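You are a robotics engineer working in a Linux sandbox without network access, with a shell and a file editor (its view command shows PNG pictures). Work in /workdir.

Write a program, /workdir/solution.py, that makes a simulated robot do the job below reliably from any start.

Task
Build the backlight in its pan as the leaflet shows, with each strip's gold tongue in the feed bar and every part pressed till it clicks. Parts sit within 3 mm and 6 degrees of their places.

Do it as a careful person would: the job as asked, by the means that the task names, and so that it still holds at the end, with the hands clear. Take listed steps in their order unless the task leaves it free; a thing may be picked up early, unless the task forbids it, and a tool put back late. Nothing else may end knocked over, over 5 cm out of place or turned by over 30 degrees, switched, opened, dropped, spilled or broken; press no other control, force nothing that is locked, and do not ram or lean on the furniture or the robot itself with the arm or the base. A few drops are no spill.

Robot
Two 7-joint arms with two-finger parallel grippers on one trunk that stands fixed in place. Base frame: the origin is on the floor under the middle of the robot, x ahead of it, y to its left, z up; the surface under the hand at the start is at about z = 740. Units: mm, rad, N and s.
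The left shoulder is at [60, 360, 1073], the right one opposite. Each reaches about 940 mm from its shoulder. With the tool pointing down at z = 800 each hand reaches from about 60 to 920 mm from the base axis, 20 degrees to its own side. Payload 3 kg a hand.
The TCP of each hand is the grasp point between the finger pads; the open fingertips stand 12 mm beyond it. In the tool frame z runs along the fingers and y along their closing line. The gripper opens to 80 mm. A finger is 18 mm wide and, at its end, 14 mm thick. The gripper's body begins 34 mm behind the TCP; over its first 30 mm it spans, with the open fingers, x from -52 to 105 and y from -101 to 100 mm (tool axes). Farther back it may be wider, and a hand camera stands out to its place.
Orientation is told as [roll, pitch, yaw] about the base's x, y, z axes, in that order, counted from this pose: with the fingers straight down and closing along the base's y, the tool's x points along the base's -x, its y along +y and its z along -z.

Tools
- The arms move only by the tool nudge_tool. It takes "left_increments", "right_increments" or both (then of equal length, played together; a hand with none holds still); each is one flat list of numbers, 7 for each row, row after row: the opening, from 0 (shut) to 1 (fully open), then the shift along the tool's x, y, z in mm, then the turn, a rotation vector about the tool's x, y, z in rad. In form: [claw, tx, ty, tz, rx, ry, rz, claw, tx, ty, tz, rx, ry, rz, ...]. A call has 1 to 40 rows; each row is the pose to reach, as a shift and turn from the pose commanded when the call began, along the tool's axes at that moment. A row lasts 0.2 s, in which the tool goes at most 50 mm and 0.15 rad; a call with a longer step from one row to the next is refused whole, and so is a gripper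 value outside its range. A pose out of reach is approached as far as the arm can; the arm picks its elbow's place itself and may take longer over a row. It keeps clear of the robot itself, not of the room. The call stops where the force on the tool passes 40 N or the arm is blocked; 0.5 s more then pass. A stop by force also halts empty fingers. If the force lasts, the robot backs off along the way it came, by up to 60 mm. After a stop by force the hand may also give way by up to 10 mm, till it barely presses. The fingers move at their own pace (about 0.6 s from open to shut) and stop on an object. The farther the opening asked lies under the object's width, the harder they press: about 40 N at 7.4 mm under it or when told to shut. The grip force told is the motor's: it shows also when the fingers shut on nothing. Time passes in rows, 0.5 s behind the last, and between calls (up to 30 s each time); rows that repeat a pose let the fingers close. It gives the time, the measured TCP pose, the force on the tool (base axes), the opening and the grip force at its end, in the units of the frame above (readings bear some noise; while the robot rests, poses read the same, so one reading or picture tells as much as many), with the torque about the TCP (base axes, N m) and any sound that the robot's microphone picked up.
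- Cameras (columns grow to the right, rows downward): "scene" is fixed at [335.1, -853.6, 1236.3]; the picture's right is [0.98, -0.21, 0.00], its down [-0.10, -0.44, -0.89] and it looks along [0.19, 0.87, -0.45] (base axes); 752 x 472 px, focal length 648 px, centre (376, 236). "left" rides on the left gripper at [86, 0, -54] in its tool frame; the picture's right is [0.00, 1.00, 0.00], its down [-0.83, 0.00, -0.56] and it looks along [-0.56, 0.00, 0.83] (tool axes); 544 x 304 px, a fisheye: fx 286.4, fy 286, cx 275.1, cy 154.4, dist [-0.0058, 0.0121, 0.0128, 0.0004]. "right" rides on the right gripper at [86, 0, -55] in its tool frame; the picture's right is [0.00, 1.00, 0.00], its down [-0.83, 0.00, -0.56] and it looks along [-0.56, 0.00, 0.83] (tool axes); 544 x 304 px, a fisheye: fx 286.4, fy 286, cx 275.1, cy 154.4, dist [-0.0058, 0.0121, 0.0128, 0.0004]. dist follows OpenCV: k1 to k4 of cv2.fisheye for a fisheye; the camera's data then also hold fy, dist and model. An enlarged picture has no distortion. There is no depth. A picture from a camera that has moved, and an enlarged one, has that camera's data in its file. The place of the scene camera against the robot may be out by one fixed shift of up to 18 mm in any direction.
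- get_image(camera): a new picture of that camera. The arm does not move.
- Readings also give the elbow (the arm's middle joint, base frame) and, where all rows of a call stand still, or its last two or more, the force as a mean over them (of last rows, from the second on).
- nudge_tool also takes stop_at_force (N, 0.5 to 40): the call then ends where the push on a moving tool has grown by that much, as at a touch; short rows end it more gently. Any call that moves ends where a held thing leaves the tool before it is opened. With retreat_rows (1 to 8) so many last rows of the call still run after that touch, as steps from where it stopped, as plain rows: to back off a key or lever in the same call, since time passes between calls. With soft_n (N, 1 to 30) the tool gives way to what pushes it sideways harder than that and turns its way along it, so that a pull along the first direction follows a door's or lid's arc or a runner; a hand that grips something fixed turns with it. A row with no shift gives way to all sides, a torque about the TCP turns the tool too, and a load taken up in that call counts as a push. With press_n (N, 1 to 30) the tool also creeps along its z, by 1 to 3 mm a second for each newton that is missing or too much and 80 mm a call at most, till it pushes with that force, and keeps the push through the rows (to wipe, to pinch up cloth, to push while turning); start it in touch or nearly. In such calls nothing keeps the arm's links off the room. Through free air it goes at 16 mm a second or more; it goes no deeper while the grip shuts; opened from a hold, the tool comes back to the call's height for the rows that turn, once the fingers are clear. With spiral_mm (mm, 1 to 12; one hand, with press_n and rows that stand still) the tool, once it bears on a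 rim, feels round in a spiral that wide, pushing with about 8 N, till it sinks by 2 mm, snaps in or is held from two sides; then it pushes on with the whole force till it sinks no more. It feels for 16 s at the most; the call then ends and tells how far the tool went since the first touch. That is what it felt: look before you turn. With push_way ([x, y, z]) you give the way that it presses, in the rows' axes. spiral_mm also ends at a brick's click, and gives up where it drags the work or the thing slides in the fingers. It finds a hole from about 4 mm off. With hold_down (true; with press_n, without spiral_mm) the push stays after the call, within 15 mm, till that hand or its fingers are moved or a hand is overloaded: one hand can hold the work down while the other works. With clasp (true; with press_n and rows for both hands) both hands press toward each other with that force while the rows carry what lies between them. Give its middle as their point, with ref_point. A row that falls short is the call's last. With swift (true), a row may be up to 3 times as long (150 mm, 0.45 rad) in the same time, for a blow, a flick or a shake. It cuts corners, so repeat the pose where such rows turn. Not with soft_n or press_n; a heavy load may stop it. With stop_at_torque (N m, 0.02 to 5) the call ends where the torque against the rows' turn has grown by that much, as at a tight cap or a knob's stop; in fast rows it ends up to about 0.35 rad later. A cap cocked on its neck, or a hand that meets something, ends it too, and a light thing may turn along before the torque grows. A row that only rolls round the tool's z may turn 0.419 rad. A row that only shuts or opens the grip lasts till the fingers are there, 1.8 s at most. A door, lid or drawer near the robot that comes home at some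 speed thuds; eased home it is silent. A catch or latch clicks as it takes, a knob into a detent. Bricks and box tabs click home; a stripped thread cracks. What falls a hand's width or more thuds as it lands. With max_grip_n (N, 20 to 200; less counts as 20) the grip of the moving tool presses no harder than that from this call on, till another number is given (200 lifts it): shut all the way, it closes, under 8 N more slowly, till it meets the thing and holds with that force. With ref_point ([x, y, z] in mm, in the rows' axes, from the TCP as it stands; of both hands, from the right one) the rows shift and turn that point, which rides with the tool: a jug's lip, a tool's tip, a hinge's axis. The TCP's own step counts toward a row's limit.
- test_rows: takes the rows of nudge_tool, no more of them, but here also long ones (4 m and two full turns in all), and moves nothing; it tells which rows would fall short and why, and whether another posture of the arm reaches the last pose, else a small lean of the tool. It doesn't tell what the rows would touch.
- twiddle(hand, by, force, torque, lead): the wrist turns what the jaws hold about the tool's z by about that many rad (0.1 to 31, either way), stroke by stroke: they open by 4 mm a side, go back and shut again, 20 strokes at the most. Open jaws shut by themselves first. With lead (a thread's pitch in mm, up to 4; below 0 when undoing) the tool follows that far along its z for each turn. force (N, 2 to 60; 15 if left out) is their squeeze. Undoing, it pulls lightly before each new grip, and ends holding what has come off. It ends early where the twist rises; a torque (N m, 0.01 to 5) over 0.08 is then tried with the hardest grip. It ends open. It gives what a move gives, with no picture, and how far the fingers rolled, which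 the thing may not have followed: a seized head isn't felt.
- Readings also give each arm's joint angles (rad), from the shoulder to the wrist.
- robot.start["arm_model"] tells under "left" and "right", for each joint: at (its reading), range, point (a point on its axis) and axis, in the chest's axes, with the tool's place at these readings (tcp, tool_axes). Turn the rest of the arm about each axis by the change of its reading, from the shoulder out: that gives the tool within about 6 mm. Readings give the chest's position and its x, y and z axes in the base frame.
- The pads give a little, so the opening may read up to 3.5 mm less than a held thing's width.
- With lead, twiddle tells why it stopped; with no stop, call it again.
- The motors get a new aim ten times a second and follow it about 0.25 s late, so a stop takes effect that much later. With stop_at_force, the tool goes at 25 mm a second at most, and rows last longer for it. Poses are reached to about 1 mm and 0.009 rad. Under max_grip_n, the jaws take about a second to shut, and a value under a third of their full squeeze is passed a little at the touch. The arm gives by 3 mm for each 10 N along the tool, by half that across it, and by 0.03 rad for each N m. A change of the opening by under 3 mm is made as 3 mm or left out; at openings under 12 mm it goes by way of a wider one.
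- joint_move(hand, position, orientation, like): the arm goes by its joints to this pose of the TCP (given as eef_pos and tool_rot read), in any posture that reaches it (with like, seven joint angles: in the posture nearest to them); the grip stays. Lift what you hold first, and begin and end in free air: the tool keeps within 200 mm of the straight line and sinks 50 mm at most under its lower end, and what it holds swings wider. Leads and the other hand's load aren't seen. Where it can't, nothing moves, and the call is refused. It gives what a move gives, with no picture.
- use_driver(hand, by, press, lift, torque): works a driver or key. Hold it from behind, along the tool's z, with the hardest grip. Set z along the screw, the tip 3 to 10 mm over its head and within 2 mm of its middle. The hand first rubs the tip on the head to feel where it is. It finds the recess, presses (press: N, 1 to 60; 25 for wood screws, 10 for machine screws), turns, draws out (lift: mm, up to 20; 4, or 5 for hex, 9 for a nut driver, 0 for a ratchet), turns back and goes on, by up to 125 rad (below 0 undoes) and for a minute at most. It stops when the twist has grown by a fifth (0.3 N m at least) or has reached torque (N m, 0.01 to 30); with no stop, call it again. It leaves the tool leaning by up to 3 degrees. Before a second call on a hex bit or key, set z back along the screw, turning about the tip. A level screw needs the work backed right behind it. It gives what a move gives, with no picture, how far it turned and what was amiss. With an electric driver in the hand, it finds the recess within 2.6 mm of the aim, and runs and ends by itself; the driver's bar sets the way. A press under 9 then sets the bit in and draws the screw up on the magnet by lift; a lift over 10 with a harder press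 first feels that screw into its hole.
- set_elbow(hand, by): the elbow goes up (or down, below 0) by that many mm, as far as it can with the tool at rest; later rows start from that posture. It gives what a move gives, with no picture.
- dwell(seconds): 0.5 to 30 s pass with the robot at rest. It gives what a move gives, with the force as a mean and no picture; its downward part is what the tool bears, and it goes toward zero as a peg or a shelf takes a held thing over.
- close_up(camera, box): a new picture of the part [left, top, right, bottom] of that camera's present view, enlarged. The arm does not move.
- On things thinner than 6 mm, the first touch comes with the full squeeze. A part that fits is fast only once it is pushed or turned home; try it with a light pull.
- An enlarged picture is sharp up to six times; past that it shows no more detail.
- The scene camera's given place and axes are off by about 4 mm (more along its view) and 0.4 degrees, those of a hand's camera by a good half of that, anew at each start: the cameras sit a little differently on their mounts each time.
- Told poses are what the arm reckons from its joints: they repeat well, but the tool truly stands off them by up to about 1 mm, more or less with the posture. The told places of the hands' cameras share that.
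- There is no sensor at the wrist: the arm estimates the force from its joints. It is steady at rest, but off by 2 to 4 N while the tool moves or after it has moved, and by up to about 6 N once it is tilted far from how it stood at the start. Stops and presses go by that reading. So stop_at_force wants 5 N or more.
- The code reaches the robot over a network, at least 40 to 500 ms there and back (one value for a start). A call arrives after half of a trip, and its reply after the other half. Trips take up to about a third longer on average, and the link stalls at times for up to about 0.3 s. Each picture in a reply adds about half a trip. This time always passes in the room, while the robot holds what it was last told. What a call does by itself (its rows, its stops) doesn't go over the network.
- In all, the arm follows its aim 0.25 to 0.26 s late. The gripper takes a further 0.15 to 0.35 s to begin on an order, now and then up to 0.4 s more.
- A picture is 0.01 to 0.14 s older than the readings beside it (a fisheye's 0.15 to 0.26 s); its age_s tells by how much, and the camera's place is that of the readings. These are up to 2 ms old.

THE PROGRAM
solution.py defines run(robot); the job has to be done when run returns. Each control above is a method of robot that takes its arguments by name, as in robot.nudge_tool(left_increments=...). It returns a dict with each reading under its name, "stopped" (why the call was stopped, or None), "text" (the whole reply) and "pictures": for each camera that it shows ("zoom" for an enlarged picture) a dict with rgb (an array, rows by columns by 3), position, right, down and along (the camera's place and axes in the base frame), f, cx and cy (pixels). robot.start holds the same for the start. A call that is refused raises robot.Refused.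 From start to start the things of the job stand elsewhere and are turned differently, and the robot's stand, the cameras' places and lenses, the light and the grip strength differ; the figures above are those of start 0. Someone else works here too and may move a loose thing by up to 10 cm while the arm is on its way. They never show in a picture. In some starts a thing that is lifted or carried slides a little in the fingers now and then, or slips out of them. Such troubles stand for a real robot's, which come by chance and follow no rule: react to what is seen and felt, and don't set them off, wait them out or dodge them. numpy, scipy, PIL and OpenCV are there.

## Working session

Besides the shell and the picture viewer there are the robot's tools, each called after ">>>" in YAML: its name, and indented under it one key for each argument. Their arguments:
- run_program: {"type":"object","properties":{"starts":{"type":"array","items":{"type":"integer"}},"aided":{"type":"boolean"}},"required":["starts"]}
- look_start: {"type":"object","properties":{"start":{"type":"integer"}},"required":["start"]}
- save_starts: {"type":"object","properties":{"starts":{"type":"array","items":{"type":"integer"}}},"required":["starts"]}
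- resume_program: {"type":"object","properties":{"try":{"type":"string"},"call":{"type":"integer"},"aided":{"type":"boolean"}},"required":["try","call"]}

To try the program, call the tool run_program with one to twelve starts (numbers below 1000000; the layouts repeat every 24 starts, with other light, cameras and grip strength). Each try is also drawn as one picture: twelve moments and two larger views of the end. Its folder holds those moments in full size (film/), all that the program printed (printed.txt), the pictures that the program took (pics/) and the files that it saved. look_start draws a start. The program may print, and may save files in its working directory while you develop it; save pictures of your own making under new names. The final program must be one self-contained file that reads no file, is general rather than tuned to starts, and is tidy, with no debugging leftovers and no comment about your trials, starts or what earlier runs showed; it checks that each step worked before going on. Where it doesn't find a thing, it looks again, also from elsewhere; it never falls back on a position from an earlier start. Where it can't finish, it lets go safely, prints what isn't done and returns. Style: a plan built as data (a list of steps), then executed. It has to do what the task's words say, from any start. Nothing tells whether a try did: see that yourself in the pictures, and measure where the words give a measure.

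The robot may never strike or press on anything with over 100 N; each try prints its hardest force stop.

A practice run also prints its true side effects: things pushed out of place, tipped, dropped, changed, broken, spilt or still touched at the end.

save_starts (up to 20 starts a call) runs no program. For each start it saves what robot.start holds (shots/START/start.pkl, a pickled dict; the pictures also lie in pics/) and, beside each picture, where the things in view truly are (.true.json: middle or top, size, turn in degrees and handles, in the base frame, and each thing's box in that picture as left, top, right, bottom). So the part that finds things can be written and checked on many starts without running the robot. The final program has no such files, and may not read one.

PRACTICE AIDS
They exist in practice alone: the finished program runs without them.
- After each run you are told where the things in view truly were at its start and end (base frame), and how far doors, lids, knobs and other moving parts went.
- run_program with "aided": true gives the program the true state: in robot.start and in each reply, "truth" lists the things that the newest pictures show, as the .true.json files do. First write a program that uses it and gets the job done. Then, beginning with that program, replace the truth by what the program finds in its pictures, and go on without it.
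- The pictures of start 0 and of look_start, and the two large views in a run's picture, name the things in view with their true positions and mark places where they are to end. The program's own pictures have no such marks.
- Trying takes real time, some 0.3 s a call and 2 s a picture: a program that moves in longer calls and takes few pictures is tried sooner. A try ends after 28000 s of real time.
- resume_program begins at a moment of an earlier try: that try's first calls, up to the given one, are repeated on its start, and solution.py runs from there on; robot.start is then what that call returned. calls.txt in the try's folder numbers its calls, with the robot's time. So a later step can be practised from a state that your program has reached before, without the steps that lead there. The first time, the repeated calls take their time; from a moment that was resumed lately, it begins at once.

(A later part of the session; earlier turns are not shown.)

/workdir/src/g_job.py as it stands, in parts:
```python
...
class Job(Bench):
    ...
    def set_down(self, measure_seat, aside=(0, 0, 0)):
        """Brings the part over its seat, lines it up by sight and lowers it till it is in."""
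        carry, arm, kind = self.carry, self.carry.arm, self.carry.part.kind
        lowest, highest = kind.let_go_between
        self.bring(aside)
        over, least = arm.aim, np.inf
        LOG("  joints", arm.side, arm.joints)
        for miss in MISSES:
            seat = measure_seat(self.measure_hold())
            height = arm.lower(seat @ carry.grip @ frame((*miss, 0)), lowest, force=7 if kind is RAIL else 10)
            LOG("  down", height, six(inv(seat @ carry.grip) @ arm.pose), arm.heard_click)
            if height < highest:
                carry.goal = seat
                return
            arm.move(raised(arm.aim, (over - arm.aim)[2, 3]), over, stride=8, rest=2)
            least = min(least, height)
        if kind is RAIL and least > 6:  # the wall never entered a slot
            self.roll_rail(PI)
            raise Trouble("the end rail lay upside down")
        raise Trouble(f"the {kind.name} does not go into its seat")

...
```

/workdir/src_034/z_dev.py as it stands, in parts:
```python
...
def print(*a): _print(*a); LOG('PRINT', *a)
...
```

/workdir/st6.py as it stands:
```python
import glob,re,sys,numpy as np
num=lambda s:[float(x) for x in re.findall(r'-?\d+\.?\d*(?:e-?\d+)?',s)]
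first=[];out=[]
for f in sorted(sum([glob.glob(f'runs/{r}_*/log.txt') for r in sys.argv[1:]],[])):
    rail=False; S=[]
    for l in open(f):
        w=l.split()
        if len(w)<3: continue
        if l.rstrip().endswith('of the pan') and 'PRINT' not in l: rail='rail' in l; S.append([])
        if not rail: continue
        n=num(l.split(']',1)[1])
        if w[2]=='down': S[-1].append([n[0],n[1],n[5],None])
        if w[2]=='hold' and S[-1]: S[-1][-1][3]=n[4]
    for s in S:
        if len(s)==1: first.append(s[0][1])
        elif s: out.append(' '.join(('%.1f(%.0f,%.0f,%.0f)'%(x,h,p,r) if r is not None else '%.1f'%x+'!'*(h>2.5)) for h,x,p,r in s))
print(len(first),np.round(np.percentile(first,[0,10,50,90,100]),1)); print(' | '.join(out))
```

>>> run_program:
  starts: [264,265,267,269,271,273,275,277,279,281,283,285]

```text
start 264: the program ran to its end; ended at 1620 s after 861 calls; force stops 0; side effects: none; picture: runs/039_start264/film.png
truly, at the start (base frame, mm): green feed bar middle [469.0, 40.0, 769.0], turned 0.0 degrees; short light strip middle [639.0, 104.0, 768.0], turned 0.0 degrees; short light strip middle [639.0, 150.0, 768.0], turned -180.0 degrees; short light strip middle [639.0, 196.0, 768.0], turned 0.0 degrees; short light strip middle [639.0, -284.0, 768.0], turned -180.0 degrees; white support pin middle [450.0, -289.0, 760.0], turned -145.0 degrees; white support pin middle [503.0, 43.0, 763.0], turned 81.0 degrees; white support pin middle [443.0, -80.0, 763.0], turned 1.0 degrees; white support pin middle [512.0, -132.0, 763.0], turned 133.0 degrees; white support pin middle [472.0, -364.0, 763.0], turned -75.0 degrees; black end rail middle [637.0, -332.0, 758.0], turned -90.0 degrees; black end rail middle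 [637.0, -378.0, 758.0], turned -90.0 degrees; green polish jar middle [472.0, 262.0, 769.0], turned -90.0 degrees; red screen brush middle [468.0, 322.0, 785.0], turned -90.0 degrees; screen care caddy middle [652.0, 335.0, 755.0], turned -90.0 degrees; blue screen spray middle [472.0, -440.0, 795.0], turned -90.0 degrees
truly, at the end (base frame, mm): green feed bar middle [635.0, 37.0, 765.0], turned -90.0 degrees; short light strip middle [563.0, -91.0, 768.0], turned -90.0 degrees; short light strip middle [611.0, -91.0, 768.0], turned -90.0 degrees; short light strip middle [659.0, -91.0, 768.0], turned -90.0 degrees; short light strip middle [707.0, -91.0, 768.0], turned -90.0 degrees; white support pin middle [587.0, -174.0, 768.0], turned 65.0 degrees; white support pin middle [683.0, -14.0, 768.0], turned 81.0 degrees; white support pin middle [635.0, -94.0, 768.0], turned 3.0 degrees; white support pin middle [683.0, -174.0, 768.0], turned 133.0 degrees; white support pin middle [587.0, -14.0, 768.0], turned -120.0 degrees; black end rail middle [635.0, 62.0, 776.0], turned 90.0 degrees; black end rail middle [635.0, -241.0, 776.0], turned 90.0 degrees; blue screen spray middle [472.0, -440.0, 795.0], turned -90.0 degrees; yellow swab tube middle [468.0, -498.0, 780.0], turned -90.0 degrees; red screen brush middle [468.0, 322.0, 785.0], turned -90.0 degrees; grey replacement remote middle [537.0, 555.0, 749.0], turned 2.0 degrees
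light strip at (72, -2) of the pan: TEST DROP at [  28. -126.   55.]
end rail at (0, 152) of the pan: TEST DROP at [-10. -84.  63.]
end rail at (0, 152) of the pan: the end rail lay on its side
end rail at (0, 152) of the pan: the end rail lay upside down
end rail at (0, 152) of the pan: the end rail does not lie in its seat
end rail at (0, -152) of the pan: TEST DROP at [ -41. -196.   47.]
end rail at (0, -152) of the pan: the end rail lay upside down
Every part has clicked home.
seated 12 real 1612 cpu 102

start 265: the program ran to its end; ended at 1571 s after 834 calls; force stops 0; side effects: none; picture: runs/039_start265/film.png
truly, at the start (base frame, mm): green feed bar middle [419.0, -10.0, 769.0], turned 0.0 degrees; short light strip middle [589.0, 54.0, 768.0], turned 0.0 degrees; short light strip middle [589.0, 100.0, 768.0], turned -180.0 degrees; short light strip middle [589.0, 146.0, 768.0], turned 0.0 degrees; short light strip middle [589.0, -334.0, 768.0], turned -180.0 degrees; white support pin middle [440.0, -133.0, 763.0], turned 5.0 degrees; white support pin middle [447.0, -371.0, 763.0], turned -178.0 degrees; white support pin middle [454.0, -232.0, 763.0], turned -103.0 degrees; white support pin middle [385.0, -51.0, 763.0], turned 92.0 degrees; white support pin middle [453.0, -191.0, 763.0], turned -60.0 degrees; black end rail middle [587.0, -382.0, 758.0], turned -90.0 degrees; black end rail middle [587.0, -428.0, 758.0], turned -90.0 degrees; blue screen spray middle [422.0, -490.0, 795.0], turned -90.0 degrees; orange dust blower middle [732.0, -505.0, 792.0], turned -90.0 degrees; purple screen cloth middle [563.0, -550.0, 759.0], its own corners [[495.0, -459.0, 759.0], [568.0, -541.0, 741.0], [616.0, -595.0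, 741.0], [592.0, -447.0, 740.0]], 24% lying open; screen care caddy middle [602.0, 285.0, 755.0], turned -90.0 degrees
truly, at the end (base frame, mm): green feed bar middle [585.0, -13.0, 765.0], turned 90.0 degrees; short light strip middle [513.0, -142.0, 768.0], turned -90.0 degrees; short light strip middle [657.0, -141.0, 768.0], turned -90.0 degrees; short light strip middle [561.0, -141.0, 768.0], turned -90.0 degrees; short light strip middle [609.0, -141.0, 768.0], turned -90.0 degrees; white support pin middle [633.0, -64.0, 768.0], turned 6.0 degrees; white support pin middle [537.0, -224.0, 768.0], turned 80.0 degrees; white support pin middle [633.0, -224.0, 768.0], turned -102.0 degrees; white support pin middle [537.0, -64.0, 768.0], turned 93.0 degrees; white support pin middle [585.0, -144.0, 768.0], turned -60.0 degrees; black end rail middle [585.0, -291.0, 776.0], turned 90.0 degrees; black end rail middle [585.0, 12.0, 776.0], turned -90.0 degrees; blue screen spray middle [422.0, -490.0, 795.0], turned -90.0 degrees; yellow swab tube middle [418.0, -548.0, 780.0], turned -90.0 degrees; grey replacement remote middle [487.0, 505.0, 749.0], turned 2.0 degrees; red screen brush middle [418.0, 272.0, 785.0], turned -90.0 degrees
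feed bar at (0, 126) of the pan: the right arm was stopped in row 5 (right hand): the held thing left the tool; the commanded pose is now the measured one
light strip at (24, -2) of the pan: TEST DROP at [  -8. -148.   55.]
support pin at (-48, -85) of the pan: no support pin is to be seen
end rail at (0, 152) of the pan: TEST DROP at [-12. 156.  63.]
end rail at (0, -152) of the pan: the end rail lay too close to the pan
end rail at (0, -152) of the pan: the end rail is no longer where it was seen
end rail at (0, -152) of the pan: TEST DROP at [ 94. 196.  63.]
end rail at (0, -152) of the pan: the end rail lay on its side
end rail at (0, -152) of the pan: the end rail lay upside down
Every part has clicked home.
seated 12 real 1545 cpu 99

start 267: the program ran to its end; ended at 1350 s after 674 calls; force stops 0; side effects: none; picture: runs/039_start267/film.png
truly, at the start (base frame, mm): green feed bar middle [319.0, 140.0, 769.0], turned 0.0 degrees; short light strip middle [489.0, 204.0, 768.0], turned 0.0 degrees; short light strip middle [489.0, 250.0, 768.0], turned 180.0 degrees; short light strip middle [489.0, 296.0, 768.0], turned 0.0 degrees; short light strip middle [489.0, -184.0, 768.0], turned 180.0 degrees; white support pin middle [358.0, 142.0, 763.0], turned -28.0 degrees; white support pin middle [334.0, 8.0, 763.0], turned -63.0 degrees; white support pin middle [345.0, -33.0, 763.0], turned 90.0 degrees; white support pin middle [292.0, -53.0, 763.0], turned 176.0 degrees; white support pin middle [364.0, -95.0, 763.0], turned -89.0 degrees; black end rail middle [487.0, -232.0, 758.0], turned -90.0 degrees; black end rail middle [487.0, -278.0, 758.0], turned -90.0 degrees; screen care caddy middle [502.0, 435.0, 755.0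], turned -90.0 degrees; red screen brush middle [318.0, 422.0, 785.0], turned -90.0 degrees; caddy leaflet middle [747.0, 540.0, 873.0], turned -90.0 degrees; green polish jar middle [322.0, 362.0, 769.0], turned -90.0 degrees
truly, at the end (base frame, mm): green feed bar middle [485.0, 136.0, 765.0], turned 90.0 degrees; short light strip middle [413.0, 8.0, 768.0], turned -90.0 degrees; short light strip middle [509.0, 8.0, 768.0], turned -90.0 degrees; short light strip middle [557.0, 8.0, 768.0], turned -90.0 degrees; short light strip middle [461.0, 8.0, 768.0], turned -90.0 degrees; white support pin middle [533.0, 85.0, 768.0], turned -28.0 degrees; white support pin middle [437.0, -75.0, 768.0], turned -175.0 degrees; white support pin middle [533.0, -75.0, 768.0], turned 90.0 degrees; white support pin middle [485.0, 5.0, 768.0], turned 175.0 degrees; white support pin middle [437.0, 85.0, 768.0], turned -89.0 degrees; black end rail middle [485.0, 162.0, 776.0], turned -90.0 degrees; black end rail middle [485.0, -141.0, 776.0], turned -90.0 degrees; red screen brush middle [318.0, 422.0, 785.0], turned -90.0 degrees; yellow swab tube middle [318.0, -398.0, 780.0], turned -90.0 degrees; blue screen spray middle [322.0, -340.0, 795.0], turned -90.0 degrees; green polish jar middle [322.0, 362.0, 769.0], turned -90.0 degrees
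light strip at (-24, -2) of the pan: TEST DROP at [-24. -41.  55.]
support pin at (-48, -85) of the pan: no support pin is to be seen
end rail at (0, 152) of the pan: TEST DROP at [-12. 196.  63.]
end rail at (0, 152) of the pan: the end rail lay upside down
end rail at (0, 152) of the pan: the right arm does not get to its goal
end rail at (0, -152) of the pan: TEST DROP at [ -40. -195.   55.]
Every part has clicked home.
seated 12 real 1361 cpu 80

start 269: the program ran to its end; ended at 1363 s after 595 calls; force stops 0; side effects: none; picture: runs/039_start269/film.png
truly, at the start (base frame, mm): green feed bar middle [469.0, 40.0, 769.0], turned 0.0 degrees; short light strip middle [639.0, 104.0, 768.0], turned 0.0 degrees; short light strip middle [639.0, 150.0, 768.0], turned -180.0 degrees; short light strip middle [639.0, 196.0, 768.0], turned 0.0 degrees; short light strip middle [639.0, -284.0, 768.0], turned -180.0 degrees; white support pin middle [540.0, -333.0, 763.0], turned 87.0 degrees; white support pin middle [568.0, -337.0, 763.0], turned 1.0 degrees; white support pin middle [508.0, -95.0, 763.0], turned -58.0 degrees; white support pin middle [491.0, -126.0, 763.0], turned -18.0 degrees; white support pin middle [437.0, -199.0, 763.0], turned -142.0 degrees; black end rail middle [684.0, -333.0, 758.0], turned 81.0 degrees; black end rail middle [637.0, -378.0, 758.0], turned -90.0 degrees; blue screen spray middle [472.0, -440.0, 795.0], turned -90.0 degrees; yellow swab tube middle [468.0, -498.0, 780.0], turned -90.0 degrees; green polish jar middle [472.0, 262.0, 769.0], turned -90.0 degrees; red screen brush middle [468.0, 322.0, 785.0], turned -90.0 degrees
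truly, at the end (base frame, mm): green feed bar middle [635.0, 37.0, 765.0], turned -90.0 degrees; short light strip middle [563.0, -91.0, 768.0], turned -90.0 degrees; short light strip middle [611.0, -91.0, 768.0], turned -90.0 degrees; short light strip middle [659.0, -91.0, 768.0], turned -90.0 degrees; short light strip middle [707.0, -91.0, 768.0], turned -90.0 degrees; white support pin middle [587.0, -174.0, 768.0], turned 85.0 degrees; white support pin middle [683.0, -174.0, 768.0], turned 0.0 degrees; white support pin middle [587.0, -14.0, 768.0], turned -59.0 degrees; white support pin middle [635.0, -94.0, 768.0], turned -31.0 degrees; white support pin middle [683.0, -14.0, 768.0], turned -141.0 degrees; black end rail middle [635.0, 62.0, 776.0], turned -90.0 degrees; black end rail middle [635.0, -241.0, 776.0], turned -90.0 degrees; blue screen spray middle [472.0, -440.0, 795.0], turned -90.0 degrees; yellow swab tube middle [468.0, -498.0, 780.0], turned -90.0 degrees; red screen brush middle [468.0, 322.0, 785.0], turned -90.0 degrees; grey replacement remote middle [537.0, 555.0, 749.0], turned 2.0 degrees
light strip at (24, -2) of the pan: TEST DROP at [11. 99. 55.]
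end rail at (0, 152) of the pan: TEST DROP at [10. 13. 63.]
end rail at (0, -152) of the pan: TEST DROP at [ -40. -195.   55.]
end rail at (0, -152) of the pan: the end rail lay too close to the pan
end rail at (0, -152) of the pan: the end rail lay on its side
Every part has clicked home.
seated 12 real 1285 cpu 96

start 271: the program ran to its end; ended at 948 s after 516 calls; force stops 0; side effects: none; picture: runs/039_start271/film.png
truly, at the start (base frame, mm): green feed bar middle [469.0, 140.0, 769.0], turned 0.0 degrees; short light strip middle [639.0, 204.0, 768.0], turned 0.0 degrees; short light strip middle [639.0, 250.0, 768.0], turned -180.0 degrees; short light strip middle [639.0, 296.0, 768.0], turned 0.0 degrees; short light strip middle [639.0, -184.0, 768.0], turned -180.0 degrees; white support pin middle [449.0, -66.0, 763.0], turned 67.0 degrees; white support pin middle [475.0, 26.0, 763.0], turned 157.0 degrees; white support pin middle [497.0, -73.0, 763.0], turned 103.0 degrees; white support pin middle [514.0, 50.0, 763.0], turned -106.0 degrees; white support pin middle [505.0, -103.0, 763.0], turned -24.0 degrees; black end rail middle [637.0, -232.0, 758.0], turned -90.0 degrees; black end rail middle [637.0, -278.0, 758.0], turned -90.0 degrees; green polish jar middle [472.0, 362.0, 769.0], turned -90.0 degrees; red screen brush middle [468.0, 422.0, 785.0], turned -90.0 degrees; orange dust blower middle [782.0, -355.0, 792.0], turned -90.0 degrees; purple screen cloth middle [613.0, -400.0, 759.0], its own corners [[545.0, -309.0, 759.0], [618.0, -391.0, 741.0], [666.0, -445.0, 741.0], [641.0, -297.0, 740.0]], 24% lying open
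truly, at the end (base frame, mm): green feed bar middle [635.0, 137.0, 765.0], turned 90.0 degrees; short light strip middle [563.0, 9.0, 768.0], turned -90.0 degrees; short light strip middle [659.0, 9.0, 768.0], turned -90.0 degrees; short light strip middle [707.0, 9.0, 768.0], turned -90.0 degrees; short light strip middle [611.0, 9.0, 768.0], turned -90.0 degrees; white support pin middle [587.0, -74.0, 768.0], turned 83.0 degrees; white support pin middle [683.0, -74.0, 768.0], turned 156.0 degrees; white support pin middle [635.0, 6.0, 768.0], turned 133.0 degrees; white support pin middle [683.0, 86.0, 768.0], turned -104.0 degrees; white support pin middle [587.0, 86.0, 768.0], turned -24.0 degrees; black end rail middle [635.0, 162.0, 776.0], turned 90.0 degrees; black end rail middle [635.0, -141.0, 776.0], turned -90.0 degrees; red screen brush middle [468.0, 422.0, 785.0], turned -90.0 degrees; yellow swab tube middle [468.0, -398.0, 780.0], turned -90.0 degrees; blue screen spray middle [472.0, -340.0, 795.0], turned -90.0 degrees; green polish jar middle [472.0, 362.0, 769.0], turned -90.0 degrees
light strip at (-24, -2) of the pan: TEST DROP at [-24. -40.  55.]
end rail at (0, 152) of the pan: TEST DROP at [ -12. -164.   63.]
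end rail at (0, 152) of the pan: the end rail lay on its side
end rail at (0, -152) of the pan: TEST DROP at [ -40. -259.   55.]
Every part has clicked home.
seated 12 real 948 cpu 64

start 273: the program ran to its end; ended at 1396 s after 649 calls; force stops 0; side effects: none; picture: runs/039_start273/film.png
truly, at the start (base frame, mm): green feed bar middle [519.0, 190.0, 769.0], turned 0.0 degrees; short light strip middle [689.0, 254.0, 768.0], turned 0.0 degrees; short light strip middle [689.0, 300.0, 768.0], turned 180.0 degrees; short light strip middle [689.0, 346.0, 768.0], turned 0.0 degrees; short light strip middle [689.0, -134.0, 768.0], turned 180.0 degrees; white support pin middle [554.0, -37.0, 763.0], turned 97.0 degrees; white support pin middle [546.0, -83.0, 763.0], turned -39.0 degrees; white support pin middle [488.0, 25.0, 763.0], turned -128.0 degrees; white support pin middle [536.0, -188.0, 763.0], turned 76.0 degrees; white support pin middle [565.0, -221.0, 763.0], turned -11.0 degrees; black end rail middle [685.0, -172.0, 758.0], turned 83.0 degrees; black end rail middle [696.0, -228.0, 758.0], turned -94.0 degrees; blue screen spray middle [522.0, -290.0, 795.0], turned -90.0 degrees; yellow swab tube middle [518.0, -348.0, 780.0], turned -90.0 degrees; green polish jar middle [522.0, 412.0, 769.0], turned -90.0 degrees; backlight pan middle [685.0, 60.0, 765.0], turned -90.0 degrees
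truly, at the end (base frame, mm): green feed bar middle [685.0, 186.0, 765.0], turned 90.0 degrees; short light strip middle [661.0, 58.0, 768.0], turned -90.0 degrees; short light strip middle [709.0, 58.0, 768.0], turned -90.0 degrees; short light strip middle [757.0, 58.0, 768.0], turned -90.0 degrees; short light strip middle [613.0, 58.0, 768.0], turned -90.0 degrees; white support pin middle [733.0, 135.0, 768.0], turned 97.0 degrees; white support pin middle [733.0, -25.0, 768.0], turned -42.0 degrees; white support pin middle [685.0, 55.0, 768.0], turned -130.0 degrees; white support pin middle [637.0, -25.0, 768.0], turned 1.0 degrees; white support pin middle [637.0, 135.0, 768.0], turned -26.0 degrees; black end rail middle [685.0, 212.0, 776.0], turned -90.0 degrees; black end rail middle [685.0, -91.0, 776.0], turned -90.0 degrees; red screen brush middle [518.0, 472.0, 785.0], turned -90.0 degrees; green polish jar middle [522.0, 412.0, 769.0], turned -90.0 degrees; yellow swab tube middle [518.0, -348.0, 780.0], turned -90.0 degrees; blue screen spray middle [522.0, -290.0, 795.0], turned -90.0 degrees
light strip at (72, -2) of the pan: TEST DROP at [ 33. 163.  55.]
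support pin at (-48, -85) of the pan: no support pin is to be seen
end rail at (0, 152) of the pan: TEST DROP at [ -41. -150.  119.]
end rail at (0, 152) of the pan: the fingers did not get hold of the end rail
end rail at (0, -152) of the pan: TEST DROP at [ -31. -255.   55.]
Every part has clicked home.
seated 12 real 1350 cpu 100

start 275: the program ran to its end; ended at 943 s after 471 calls; force stops 0; side effects: none; picture: runs/039_start275/film.png
truly, at the start (base frame, mm): green feed bar middle [519.0, 40.0, 769.0], turned 0.0 degrees; short light strip middle [689.0, 104.0, 768.0], turned 0.0 degrees; short light strip middle [689.0, 150.0, 768.0], turned -180.0 degrees; short light strip middle [689.0, 196.0, 768.0], turned 0.0 degrees; short light strip middle [689.0, -284.0, 768.0], turned -180.0 degrees; white support pin middle [497.0, -153.0, 763.0], turned -30.0 degrees; white support pin middle [550.0, -35.0, 763.0], turned -6.0 degrees; white support pin middle [491.0, -303.0, 763.0], turned -159.0 degrees; white support pin middle [558.0, -108.0, 763.0], turned 172.0 degrees; white support pin middle [516.0, -374.0, 763.0], turned -138.0 degrees; black end rail middle [687.0, -332.0, 758.0], turned -90.0 degrees; black end rail middle [687.0, -378.0, 758.0], turned -90.0 degrees; blue screen spray middle [522.0, -440.0, 795.0], turned -90.0 degrees; yellow swab tube middle [518.0, -498.0, 780.0], turned -90.0 degrees; red screen brush middle [518.0, 322.0, 785.0], turned -90.0 degrees; green polish jar middle [522.0, 262.0, 769.0], turned -90.0 degrees
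truly, at the end (base frame, mm): green feed bar middle [686.0, 36.0, 765.0], turned 90.0 degrees; short light strip middle [613.0, -92.0, 768.0], turned -90.0 degrees; short light strip middle [661.0, -92.0, 768.0], turned -90.0 degrees; short light strip middle [709.0, -92.0, 768.0], turned -90.0 degrees; short light strip middle [757.0, -92.0, 768.0], turned -90.0 degrees; white support pin middle [733.0, -175.0, 768.0], turned -29.0 degrees; white support pin middle [685.0, -95.0, 768.0], turned -7.0 degrees; white support pin middle [637.0, -15.0, 768.0], turned -158.0 degrees; white support pin middle [733.0, -15.0, 768.0], turned 171.0 degrees; white support pin middle [637.0, -175.0, 768.0], turned -63.0 degrees; black end rail middle [686.0, 62.0, 776.0], turned 90.0 degrees; black end rail middle [685.0, -241.0, 776.0], turned -90.0 degrees; yellow swab tube middle [518.0, -498.0, 780.0], turned -90.0 degrees; blue screen spray middle [522.0, -440.0, 795.0], turned -90.0 degrees; red screen brush middle [518.0, 322.0, 785.0], turned -90.0 degrees; grey replacement remote middle [587.0, 555.0, 749.0], turned 2.0 degrees
light strip at (72, -2) of the pan: TEST DROP at [  28. -125.   55.]
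end rail at (0, 152) of the pan: TEST DROP at [ -9. -84.  63.]
end rail at (0, -152) of the pan: TEST DROP at [ -41. -196.   55.]
Every part has clicked home.
seated 12 real 956 cpu 74

start 277: the program ran to its end; ended at 1153 s after 614 calls; force stops 0; side effects: none; picture: runs/039_start277/film.png
truly, at the start (base frame, mm): green feed bar middle [519.0, 40.0, 769.0], turned 0.0 degrees; short light strip middle [689.0, 104.0, 768.0], turned 0.0 degrees; short light strip middle [689.0, 150.0, 768.0], turned 180.0 degrees; short light strip middle [689.0, 196.0, 768.0], turned 0.0 degrees; short light strip middle [689.0, -284.0, 768.0], turned 180.0 degrees; white support pin middle [543.0, -339.0, 763.0], turned 23.0 degrees; white support pin middle [543.0, -149.0, 763.0], turned 107.0 degrees; white support pin middle [554.0, -375.0, 763.0], turned -3.0 degrees; white support pin middle [514.0, -92.0, 763.0], turned 95.0 degrees; white support pin middle [469.0, -316.0, 746.0], turned -147.0 degrees; black end rail middle [687.0, -332.0, 758.0], turned -90.0 degrees; black end rail middle [687.0, -378.0, 758.0], turned -90.0 degrees; blue screen spray middle [522.0, -440.0, 795.0], turned -90.0 degrees; yellow swab tube middle [518.0, -498.0, 780.0], turned -90.0 degrees; purple screen cloth middle [663.0, -500.0, 759.0], its own corners [[595.0, -409.0, 759.0], [668.0, -492.0, 741.0], [716.0, -546.0, 741.0], [691.0, -397.0, 740.0]], 24% lying open; green polish jar middle [522.0, 262.0, 769.0], turned -90.0 degrees
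truly, at the end (base frame, mm): green feed bar middle [686.0, 37.0, 765.0], turned 90.0 degrees; short light strip middle [614.0, -91.0, 768.0], turned -90.0 degrees; short light strip middle [662.0, -91.0, 768.0], turned -90.0 degrees; short light strip middle [710.0, -91.0, 768.0], turned -90.0 degrees; short light strip middle [758.0, -91.0, 768.0], turned -90.0 degrees; white support pin middle [686.0, -94.0, 768.0], turned -7.0 degrees; white support pin middle [734.0, -14.0, 768.0], turned 103.0 degrees; white support pin middle [638.0, -14.0, 768.0], turned -156.0 degrees; white support pin middle [734.0, -174.0, 768.0], turned 125.0 degrees; white support pin middle [638.0, -174.0, 768.0], turned -29.0 degrees; black end rail middle [686.0, 62.0, 776.0], turned -90.0 degrees; black end rail middle [686.0, -241.0, 776.0], turned -90.0 degrees; yellow swab tube middle [518.0, -498.0, 780.0], turned -90.0 degrees; blue screen spray middle [522.0, -440.0, 795.0], turned -90.0 degrees; red screen brush middle [518.0, 322.0, 785.0], turned -90.0 degrees; grey replacement remote middle [587.0, 555.0, 749.0], turned 2.0 degrees
light strip at (-72, -2) of the pan: TEST DROP at [-72.  -2.  45.]
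support pin at (-48, 75) of the pan: the support pin is no longer where it was seen
end rail at (0, 152) of the pan: TEST DROP at [-10. -44.  63.]
end rail at (0, -152) of the pan: TEST DROP at [ -40. -196.   55.]
Every part has clicked home.
seated 12 real 1184 cpu 95

start 279: the program ran to its end; ended at 1111 s after 535 calls; force stops 0; side effects: none; picture: runs/039_start279/film.png
truly, at the start (base frame, mm): green feed bar middle [419.0, 40.0, 769.0], turned 0.0 degrees; short light strip middle [589.0, 104.0, 768.0], turned 0.0 degrees; short light strip middle [589.0, 150.0, 768.0], turned -180.0 degrees; short light strip middle [589.0, 196.0, 768.0], turned 0.0 degrees; short light strip middle [589.0, -284.0, 768.0], turned -180.0 degrees; white support pin middle [384.0, -214.0, 763.0], turned -179.0 degrees; white support pin middle [411.0, -205.0, 763.0], turned -87.0 degrees; white support pin middle [456.0, -384.0, 763.0], turned 126.0 degrees; white support pin middle [434.0, -83.0, 763.0], turned 38.0 degrees; white support pin middle [461.0, -234.0, 763.0], turned 136.0 degrees; black end rail middle [587.0, -332.0, 758.0], turned -90.0 degrees; black end rail middle [587.0, -378.0, 758.0], turned -90.0 degrees; green polish jar middle [422.0, 262.0, 769.0], turned -90.0 degrees; blue screen spray middle [422.0, -440.0, 795.0], turned -90.0 degrees; orange dust blower middle [732.0, -455.0, 792.0], turned -90.0 degrees; purple screen cloth middle [563.0, -500.0, 759.0], its own corners [[495.0, -409.0, 759.0], [568.0, -491.0, 741.0], [616.0, -545.0, 741.0], [592.0, -397.0, 740.0]], 24% lying open
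truly, at the end (base frame, mm): green feed bar middle [585.0, 37.0, 765.0], turned -90.0 degrees; short light strip middle [513.0, -91.0, 768.0], turned -90.0 degrees; short light strip middle [561.0, -91.0, 768.0], turned -90.0 degrees; short light strip middle [609.0, -91.0, 768.0], turned -90.0 degrees; short light strip middle [657.0, -91.0, 768.0], turned -90.0 degrees; white support pin middle [585.0, -94.0, 768.0], turned -178.0 degrees; white support pin middle [537.0, -14.0, 768.0], turned -28.0 degrees; white support pin middle [537.0, -174.0, 768.0], turned 35.0 degrees; white support pin middle [633.0, -14.0, 768.0], turned 40.0 degrees; white support pin middle [633.0, -174.0, 768.0], turned 134.0 degrees; black end rail middle [585.0, 62.0, 776.0], turned -90.0 degrees; black end rail middle [585.0, -241.0, 776.0], turned -90.0 degrees; blue screen spray middle [422.0, -440.0, 795.0], turned -90.0 degrees; yellow swab tube middle [418.0, -498.0, 780.0], turned -90.0 degrees; red screen brush middle [418.0, 322.0, 785.0], turned -90.0 degrees; grey replacement remote middle [487.0, 555.0, 749.0], turned 2.0 degrees
light strip at (-72, -2) of the pan: TEST DROP at [-67.  12.  55.]
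end rail at (0, 152) of the pan: the end rail is no longer where it was seen
end rail at (0, 152) of the pan: TEST DROP at [-12. 196.  47.]
end rail at (0, -152) of the pan: TEST DROP at [ -40. -196.   46.]
Every part has clicked home.
seated 12 real 1105 cpu 76

start 281: the program ran to its end; ended at 1123 s after 633 calls; force stops 0; side effects: none; picture: runs/039_start281/film.png
truly, at the start (base frame, mm): green feed bar middle [419.0, 40.0, 769.0], turned 0.0 degrees; short light strip middle [589.0, 104.0, 768.0], turned 0.0 degrees; short light strip middle [589.0, 150.0, 768.0], turned -180.0 degrees; short light strip middle [589.0, 196.0, 768.0], turned 0.0 degrees; short light strip middle [589.0, -284.0, 768.0], turned -180.0 degrees; white support pin middle [388.0, 59.0, 763.0], turned -114.0 degrees; white support pin middle [419.0, -80.0, 763.0], turned -137.0 degrees; white support pin middle [461.0, -54.0, 763.0], turned -88.0 degrees; white support pin middle [384.0, -87.0, 763.0], turned 110.0 degrees; white support pin middle [427.0, -347.0, 763.0], turned 138.0 degrees; black end rail middle [587.0, -332.0, 758.0], turned -90.0 degrees; black end rail middle [587.0, -378.0, 758.0], turned -90.0 degrees; backlight pan middle [585.0, -90.0, 765.0], turned -90.0 degrees; blue screen spray middle [422.0, -440.0, 795.0], turned -90.0 degrees; green polish jar middle [422.0, 262.0, 769.0], turned -90.0 degrees; screen care caddy middle [602.0, 335.0, 755.0], turned -90.0 degrees
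truly, at the end (base frame, mm): green feed bar middle [586.0, 37.0, 765.0], turned -90.0 degrees; short light strip middle [513.0, -91.0, 768.0], turned -90.0 degrees; short light strip middle [561.0, -91.0, 768.0], turned -90.0 degrees; short light strip middle [609.0, -91.0, 768.0], turned -90.0 degrees; short light strip middle [657.0, -91.0, 768.0], turned -90.0 degrees; white support pin middle [538.0, -14.0, 768.0], turned -117.0 degrees; white support pin middle [633.0, -174.0, 768.0], turned -137.0 degrees; white support pin middle [634.0, -14.0, 768.0], turned -87.0 degrees; white support pin middle [585.0, -94.0, 768.0], turned 113.0 degrees; white support pin middle [537.0, -174.0, 768.0], turned 94.0 degrees; black end rail middle [586.0, 62.0, 776.0], turned 90.0 degrees; black end rail middle [585.0, -241.0, 776.0], turned -90.0 degrees; blue screen spray middle [422.0, -440.0, 795.0], turned -90.0 degrees; yellow swab tube middle [418.0, -498.0, 780.0], turned -90.0 degrees; red screen brush middle [418.0, 322.0, 785.0], turned -90.0 degrees; grey replacement remote middle [487.0, 555.0, 749.0], turned 2.0 degrees
light strip at (24, -2) of the pan: TEST DROP at [11. 99. 55.]
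end rail at (0, 152) of the pan: TEST DROP at [-11.  36.  63.]
end rail at (0, 152) of the pan: the end rail lay upside down
end rail at (0, -152) of the pan: TEST DROP at [ -37. -259.   55.]
Every part has clicked home.
seated 12 real 1172 cpu 81

start 283: the program ran to its end; ended at 1199 s after 536 calls; force stops 0; side effects: none; picture: runs/039_start283/film.png
truly, at the start (base frame, mm): green feed bar middle [519.0, 140.0, 769.0], turned 0.0 degrees; short light strip middle [689.0, 204.0, 768.0], turned 0.0 degrees; short light strip middle [689.0, 250.0, 768.0], turned 180.0 degrees; short light strip middle [689.0, 296.0, 768.0], turned 0.0 degrees; short light strip middle [689.0, -184.0, 768.0], turned 180.0 degrees; white support pin middle [507.0, 10.0, 763.0], turned -168.0 degrees; white support pin middle [563.0, 116.0, 763.0], turned 121.0 degrees; white support pin middle [560.0, 60.0, 763.0], turned -174.0 degrees; white support pin middle [536.0, -233.0, 763.0], turned -61.0 degrees; white support pin middle [559.0, -12.0, 763.0], turned -33.0 degrees; black end rail middle [687.0, -232.0, 758.0], turned -90.0 degrees; black end rail middle [687.0, -278.0, 758.0], turned -90.0 degrees; green polish jar middle [522.0, 362.0, 769.0], turned -90.0 degrees; red screen brush middle [518.0, 422.0, 785.0], turned -90.0 degrees; screen care caddy middle [702.0, 435.0, 755.0], turned -90.0 degrees; backlight pan middle [685.0, 10.0, 765.0], turned -90.0 degrees
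truly, at the end (base frame, mm): green feed bar middle [685.0, 136.0, 765.0], turned 90.0 degrees; short light strip middle [613.0, 9.0, 768.0], turned -90.0 degrees; short light strip middle [709.0, 8.0, 768.0], turned -90.0 degrees; short light strip middle [757.0, 8.0, 768.0], turned -90.0 degrees; short light strip middle [661.0, 8.0, 768.0], turned -90.0 degrees; white support pin middle [637.0, 86.0, 768.0], turned -138.0 degrees; white support pin middle [733.0, 85.0, 768.0], turned 120.0 degrees; white support pin middle [685.0, 5.0, 768.0], turned -171.0 degrees; white support pin middle [637.0, -74.0, 768.0], turned -16.0 degrees; white support pin middle [733.0, -75.0, 768.0], turned -31.0 degrees; black end rail middle [685.0, 162.0, 776.0], turned -90.0 degrees; black end rail middle [685.0, -141.0, 776.0], turned -90.0 degrees; red screen brush middle [518.0, 422.0, 785.0], turned -90.0 degrees; yellow swab tube middle [518.0, -398.0, 780.0], turned -90.0 degrees; blue screen spray middle [522.0, -340.0, 795.0], turned -90.0 degrees; green polish jar middle [522.0, 362.0, 769.0], turned -90.0 degrees
light strip at (-24, -2) of the pan: TEST DROP at [-24. -53.  55.]
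end rail at (0, 152) of the pan: the end rail is no longer where it was seen
end rail at (0, 152) of the pan: TEST DROP at [-43. 195.  81.]
end rail at (0, -152) of the pan: TEST DROP at [ -38. -227.   55.]
Every part has clicked home.
seated 12 real 1143 cpu 99

start 285: the program ran to its end; ended at 1014 s after 569 calls; force stops 0; side effects: none; picture: runs/039_start285/film.png
truly, at the start (base frame, mm): green feed bar middle [319.0, 140.0, 769.0], turned 0.0 degrees; short light strip middle [489.0, 204.0, 768.0], turned 0.0 degrees; short light strip middle [489.0, 250.0, 768.0], turned -180.0 degrees; short light strip middle [489.0, 296.0, 768.0], turned 0.0 degrees; short light strip middle [489.0, -184.0, 768.0], turned -180.0 degrees; white support pin middle [287.0, 116.0, 763.0], turned -25.0 degrees; white support pin middle [352.0, -259.0, 763.0], turned 22.0 degrees; white support pin middle [284.0, 76.0, 763.0], turned 84.0 degrees; white support pin middle [328.0, -93.0, 763.0], turned 107.0 degrees; white support pin middle [287.0, -47.0, 763.0], turned -174.0 degrees; black end rail middle [487.0, -232.0, 758.0], turned -90.0 degrees; black end rail middle [487.0, -278.0, 758.0], turned -90.0 degrees; orange dust blower middle [632.0, -355.0, 792.0], turned -90.0 degrees; purple screen cloth middle [463.0, -400.0, 759.0], its own corners [[395.0, -309.0, 759.0], [468.0, -391.0, 741.0], [516.0, -445.0, 741.0], [491.0, -297.0, 740.0]], 24% lying open; blue screen spray middle [322.0, -340.0, 795.0], turned -90.0 degrees; yellow swab tube middle [318.0, -398.0, 780.0], turned -90.0 degrees
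truly, at the end (base frame, mm): green feed bar middle [485.0, 136.0, 765.0], turned -90.0 degrees; short light strip middle [557.0, 8.0, 768.0], turned -90.0 degrees; short light strip middle [461.0, 8.0, 768.0], turned -90.0 degrees; short light strip middle [509.0, 8.0, 768.0], turned -90.0 degrees; short light strip middle [413.0, 8.0, 768.0], turned -90.0 degrees; white support pin middle [533.0, 85.0, 768.0], turned -24.0 degrees; white support pin middle [437.0, -75.0, 768.0], turned -9.0 degrees; white support pin middle [485.0, 5.0, 768.0], turned 84.0 degrees; white support pin middle [437.0, 85.0, 768.0], turned -165.0 degrees; white support pin middle [533.0, -75.0, 768.0], turned -173.0 degrees; black end rail middle [485.0, 162.0, 776.0], turned 90.0 degrees; black end rail middle [485.0, -141.0, 776.0], turned -90.0 degrees; red screen brush middle [318.0, 422.0, 785.0], turned -90.0 degrees; yellow swab tube middle [318.0, -398.0, 780.0], turned -90.0 degrees; blue screen spray middle [322.0, -340.0, 795.0], turned -90.0 degrees; green polish jar middle [322.0, 362.0, 769.0], turned -90.0 degrees
feed bar at (0, 126) of the pan: TEST DROP at [-107.  129.   55.]
end rail at (0, 152) of the pan: TEST DROP at [-13. 196.  63.]
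end rail at (0, -152) of the pan: TEST DROP at [ -40. -196.   55.]
Every part has clicked home.
seated 12 real 1015 cpu 65
```

```bash
cd /workdir && cp -r src src_039 && python st6.py 039 | cut -c1-1500; grep -B8 -A1 "does not get to its" runs/039_start267/log.txt | sed -e 's/  */ /g' | cut -c1-150; for s in 265 267 273; do echo $s; grep survey runs/039_start$s/log.txt | head -4| sed 's/.*bar([^)]*)//;s/.*trip([^)]*)//;s/.*rail([^)]*)//'; done; grep -h taken runs/039*/log.txt | sed -e 's/  */ /g' | cut -c1-170
```

```text
16 [-0.6 -0.4  0.   0.2  0.7]
0.1(9,-3,0) 0.6(10,-1,-3) -0.7(10,-2,-1) -0.6(9,-3,1) 0.6(9,-0,-2) -1.8(10,-0,0) -0.4(10,0,-1) -1.3(9,-3,0) 1.4(10,2,2) -2.6! | 0.4(6,2,0) 1.7 | -0.2(8,5,2) 0.3(8,2,4) -0.9(9,4,5) 0.3(8,4,-2) 1.3(9,-0,8) -0.2(8,3,1) 1.1(9,-0,2) 0.2(8,1,-3) 3.3(9,-2,3) -2.5! | 0.3(6,-4,2) 1.0(6,1,-7) -0.3 | -0.0(8,2,0) 0.4(9,2,1) 0.2(9,2,0) 0.3(9,3,-0) 1.1(9,2,-1) -0.3(9,3,-1) 0.8(9,-3,5) -0.2(9,2,-0) 3.1(8,-1,2) -1.9! | 0.4(6,1,2) -0.1 | 0.2(9,4,-3) 0.6(9,-1,-1) -1.4(9,2,-2) -0.3(9,1,-2) 1.1(9,2,-3) -1.8(9,-1,-0) -0.6(10,0,-4) -1.0(10,-0,-1) 1.7(10,1,-1) -2.6! | -0.1(6,2,3) 0.8(3,-13,-15) 0.4 | 0.6(5,-6,-31) 0.3(4,-1,-33) -0.5(4,-5,-29) 0.3(4,-13,-22) 1.3(4,-11,-20) -1.5 | -0.5(10,2,-2) -0.5(10,4,-4) -1.2(10,3,-3) -1.1(10,2,-2) 1.4(10,-0,1) -1.6(10,3,-2) -0.5(10,1,-1) -1.3(10,2,8) 1.6(10,0,1) -2.4! | 0.4(5,1,2) 1.0(6,-10,-6) -0.8(6,2,15) -0.2 | 0.1(4,-12,-19) 1.6(4,-4,-20) -0.4 | 1.0(4,-6,-19) 0.1 | 0.3(3,-12,-22) 1.3(3,-8,-28) -0.1
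[v109 c546] option 3.74 right [-40. 14.] [ -29.03 -196.65 26.42 0.01 0. ] [-40. 151.5 32. 0. -0. ]
[v110 c549] pre [-3.19 -0.13 0.68 -0.01 -2.26 3.32] 0.82
[v110 c554] at [ 0.15 0.24 0.2 3.83 -5.19 3.26]
[v110 c555] joints right [ 2.38 -0.68 -2.16 2.49 -1.23 0.58 1.25]
[v110 c555] gripped 13.2 [-0.1 0.25 -0.1 0. -0. -0. ]
[v110 c557] joints right [ 2.86 -1.72 -1.59 1.9 -1.72 1.59 1.61]
[v111 c558] hold [ 0.78 0.02 -1.38 0.26 -0.58 -0.56] 0.65
[v111 c558] pan [-0.14 -0.36 0.56 0. 0. -0.75] 0.52
[v111 c562] PRINT end rail at (0, 152) of the pan: the right arm does not get to its goal
[v116 c578] parked right [ 0.8 -1.44 -0.94 2.72 -0.94 1.69 0.46]
265
  pin(-130,-52,0)  pin(-130,-93,0)  pin(-138,-232,0)  pin(-144,6,0)  pin(-201,88,0)
  pin(-132,-52,0)  pin(-130,-92,0)  pin(-138,-232,0)  pin(-144,6,0)  pin(-201,88,0)
  pin(-132,-52,0)  pin(-130,-94,0)  pin(-138,-232,0)  pin(-145,5,0)  pin(-202,88,0)
  pin(-72,-210,-7)
267
  pin(-126,131,0)  pin(-120,-104,0)  pin(-140,-43,0)  pin(-150,-2,0)  pin(-189,-62,0)
  pin(-122,-106,0)  pin(-128,131,0)  pin(-141,-43,0)  pin(-152,-2,0)  pin(-190,-64,0)
  pin(-145,50,0)

273
  pin(-138,-143,0)  pin(-120,-282,0)  pin(-148,-248,0)  pin(-130,-97,0)  pin(-196,-35,0)
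  pin(-140,-144,0)  pin(-120,-283,0)  pin(-148,-250,0)  pin(-130,-98,0)  pin(-196,-36,0)
  pin(-120,-204,0)

[v79 c453] taken 13.3 11.3 [-2.69 -0.45 -0.92 1.13 -0.26 -8.17] [ 0.69 -0.03 -0.1 2.34 1.16 0.7 -0.3 ] [ 1.23 0.22 -0.79 2.09 1.21 0.91 -0.34] [-0.2 0.8 1.5]
[v100 c572] taken 13.3 13.3 [-0.28 -0.43 1.41 3.23 3.48 2.31] [-0.3 0.22 0.69 2.39 1.82 1.26 -1.05] [ 0.84 0.3 -0.56 2.28 1.91 1.52 -0.95] [-2.1 1.3 -1.9]
[v147 c803] taken 13.6 13.3 [-0.68 0.7 -0.78 -0.39 1.38 1.65] [-0.16 0.18 0.56 2.4 1.88 1.26 -1.05] [-0.1 0.29 0.43 2.26 1.76 1.3 -0.99] [-0.9 -0.1 4.9]
[v138 c656] taken 13.4 11.1 [-0.43 -0.42 0.3 0.94 4.56 -1.15] [-0. -0.03 0.59 2.33 1.18 0.71 -0.3 ] [ 0.68 0.17 -0.22 2.09 1.1 0.83 -0.29] [-3.4 3.7 1.5]
[v159 c770] taken 13.5 13.3 [-1.59 0.77 -0.84 4.23 1. 0.94] [-0.93 0.8 1.43 2.38 1.52 0.69 -1.11] [ 2.14 -1.54 -1.64 2.38 0.31 0.2 -0.34] [-4.3 4.6 6.3]
[v99 c515] taken 13.5 13.2 [-2.58 0.38 -0.53 6.07 6.42 -6.31] [-0.49 0.27 0.89 2.38 1.77 1.21 -1.06] [ 2.14 -1.53 -1.63 2.38 0.39 0.21 -0.4 ] [-1.7 1.3 -2.6]
[v98 c527] taken 13.2 10.9 [-0.01 1.24 -1.7 6.88 0.3 3.83] [-1.07 0.29 1.72 2.38 0.8 0.48 -0.08] [ 0.66 0.17 -0.19 2.09 1.1 0.82 -0.28] [ 0.7 -2.2 1.2]
[v72 c403] taken 13.3 11.3 [-2.16 -1.38 -0.18 -3.52 0.36 -1.41] [-0.2 -0.22 0.95 2.47 1.66 0.44 -0.55] [ 1.43 0.14 -0.95 2.19 1.21 0.84 -0.34] [1.4 0.6 2. ]
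[v83 c496] taken 13.3 13.3 [-0.6 0.65 -0.76 -0.42 2.06 -0.46] [ 0.1 0.17 0.28 2.4 1.87 1.33 -1.03] [ 0.26 0.26 0.05 2.27 1.82 1.38 -0.98] [0.9 4.1 4.3]
```

```bash
cd /workdir && python st6.py 031 034 | cut -c1-700; python - <<'P'
import glob,re,numpy as np
num=lambda s:[float(x) for x in re.findall(r'-?\d+\.?\d*(?:e-?\d+)?',s)]
n=0
for f in sorted(glob.glob('/workdir/runs/03[1489]*/log.txt')):
    out=[]
    for l in open(f):
        if ' joints ' in l:
            j=np.array(num(l.split('joints')[1])); n+=1
            if abs(j[:5:2]).max()>1.9: out.append(l.split()[1][:-1]+str(j[:5:2].round(1)).replace(' ',','))
    if out: print(f.split('/')[3],' '.join(out).replace(',,',',').replace('[,','['))
print(n)
P
```

```text
36 [-0.4 -0.1  0.3  0.8  0.9]
-0.5(8,-2,0) 1.2 | 0.2(7,-1,4) 1.0 | -0.8(6,1,17) 0.8 | 0.2(4,2,41) 0.9 | 0.2(3,8,39) 1.4(3,-12,-20) -0.8(6,10,10) 2.7(6,-1,-1) -1.5(4,8,36) 0.2 | 0.2(7,1,-3) 0.7 | -0.6(6,6,27) 0.4 | -0.3(6,9,4) 0.6 | -0.4(7,9,0) 0.5 | 0.1(4,-9,-23) 0.5(5,-6,-2) -0.9(4,10,30) 2.7(4,-4,-23) -1.6(4,16,25) 0.8(6,-2,6) -0.3(5,3,37) 4.1(3,-13,-19) -2.4! | -0.8(7,0,4) 1.6 | -0.6(6,11,18) 1.4(4,-6,-15) -0.2
034_start253 c337[0.,,0.1,-2.,]
034_start258 c146[2.4,-2.3,-1.1] c148[2.7,-2.1,-1.2] c170[2.4,-2.2,-1.2] c172[2.7,-2.,-1.3] c224[-0.9,2.,,1.6] c226[-1.4,2.,,1.3] c251[-1.2,1.9,1.6] c253[-1.4,2.,,1.3] c269[-0.9,2.,,1.4] c271[-1.3,2.,,1.3] c295[-0.8,2.,,1.5] c297[-1.2,2.,,1.3] c315[-1.,,1.9,1.7] c317[-1.2,2.,,1.4] c337[-1.5,2.,,1.5] c339[-1.4,2.,,1.2]
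034_start261 c214[-1.3,2.5,0.8] c216[-1.8,2.5,0.8] c238[-1.4,2.5,1.,] c240[-1.8,2.4,0.8] c259[-1.5,2.5,1.,] c261[-1.5,2.2,1.,]
038_start266 c236[-1.1,2.,,1.5] c238[-1.5,2.1,1.2] c260[-1.3,2.,,1.5] c262[-1.6,2.1,1.2] c281[-0.9,2.1,1.4] c283[-1.4,2.1,1.2] c306[-1.7,2.,,1.5] c308[-1.3,2.1,1.2] c334[-1.3,2.1,1.2] c362[-0.7,2.2,-0.,] c365[-0.7,2.1,1.2] c389[-1.2,2.2,1.3] c391[-1.5,2.2,1.1] c413[-2.,,2.2,1.2]
038_start268 c599[2.4,-2.4,-1.,] c634[2.6,-2.3,-1.,] c636[2.6,-2.2,-1.,]
038_start272 c239[-1.4,2.4,1.1] c241[-1.7,2.4,0.9]
038_start284 c669[2.5,-2.2,-1.1] c671[2.5,-2.1,-1.1] c715[2.4,-2.1,-1.8] c717[2.4,-2.,-1.6]
038_start286 c110[2.5,-2.3,-1.,] c112[2.9,-1.8,-1.5] c226[2.5,-2.,-1.2] c228[2.8,-2.1,-1.2]
039_start265 c614[2.9,-1.9,-1.4]
039_start267 c372[2.1,-0.8,0.6] c555[2.4,-2.2,-1.2] c557[2.9,-1.6,-1.7]
039_start277 c372[-0.2,0.3,-2.,]
039_start285 c85[2.5,-2.2,-1.5]
971
```

```bash
cd /workdir && sed -i 's/kind is RAIL and least > 6:/kind is RAIL and least > 7:/' src/g_job.py && ./final.sh && cp solution.py final_040.py && grep -n "#" solution.py | cut -c1-150 | grep -v -- "-----" | sed 's/:.*#/: #/' && grep -n "open(\|pickle\|truth\|print(" solution.py; python -c "import solution"
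```

```text
unused set()
1609 lines
138: # The hand's frame: origin at the TCP, z up along the fingers, y their closing line, the camera at -x.
161: # The pan's frame: origin in the middle of its underside, y along its length toward the feed bar.
179: # The fixture in the pan's frame: a green mat with guides for the pan, rests for the long parts, cups that hold a pin
180: # upright, and the leaflets.
244: # heights above the seat between which its pegs, socket or wall guide it
245: # grips on a clip or a lens, which need no room beside the part
249: # what shows only while it is the right way up
250: # what it looks like when it is overturned
251: # its outline when it lies on its side
267: # lays the plate of a bar or a strip on its back
314: # tilt and height of the middle of a pin on its side or on its cone
456: # pixels by which blur and glare make a patch look larger or smaller
679: # dark on its inner side
760: # how near to the shoulder the wrist may come
919: # Places in the pan's frame and leans from which each camera looks its half of the mat over.
923: # the cost of a pose in which the hand would touch something
924: # how much wider than a part the fingers are opened to take it
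1097: # black and pale parts are not taken for each other
1115: # how far from the seat the held part has a plain background to be measured against
1132: # where one hand passes a part to the other
1134: # Shifts that are tried in turn when a part does not drop into its seat.
1282: # on its tip, a pin has much the same outline as on its stem
1320: # the fingers square it up
1365: # the wall never entered a slot
1592:                print(f"{step}: {mishap}")
1601:                print(mishap)
1608:    print("Not done: " + "; ".join(map(str, undone)) if undone else "Every part has clicked home.")
```

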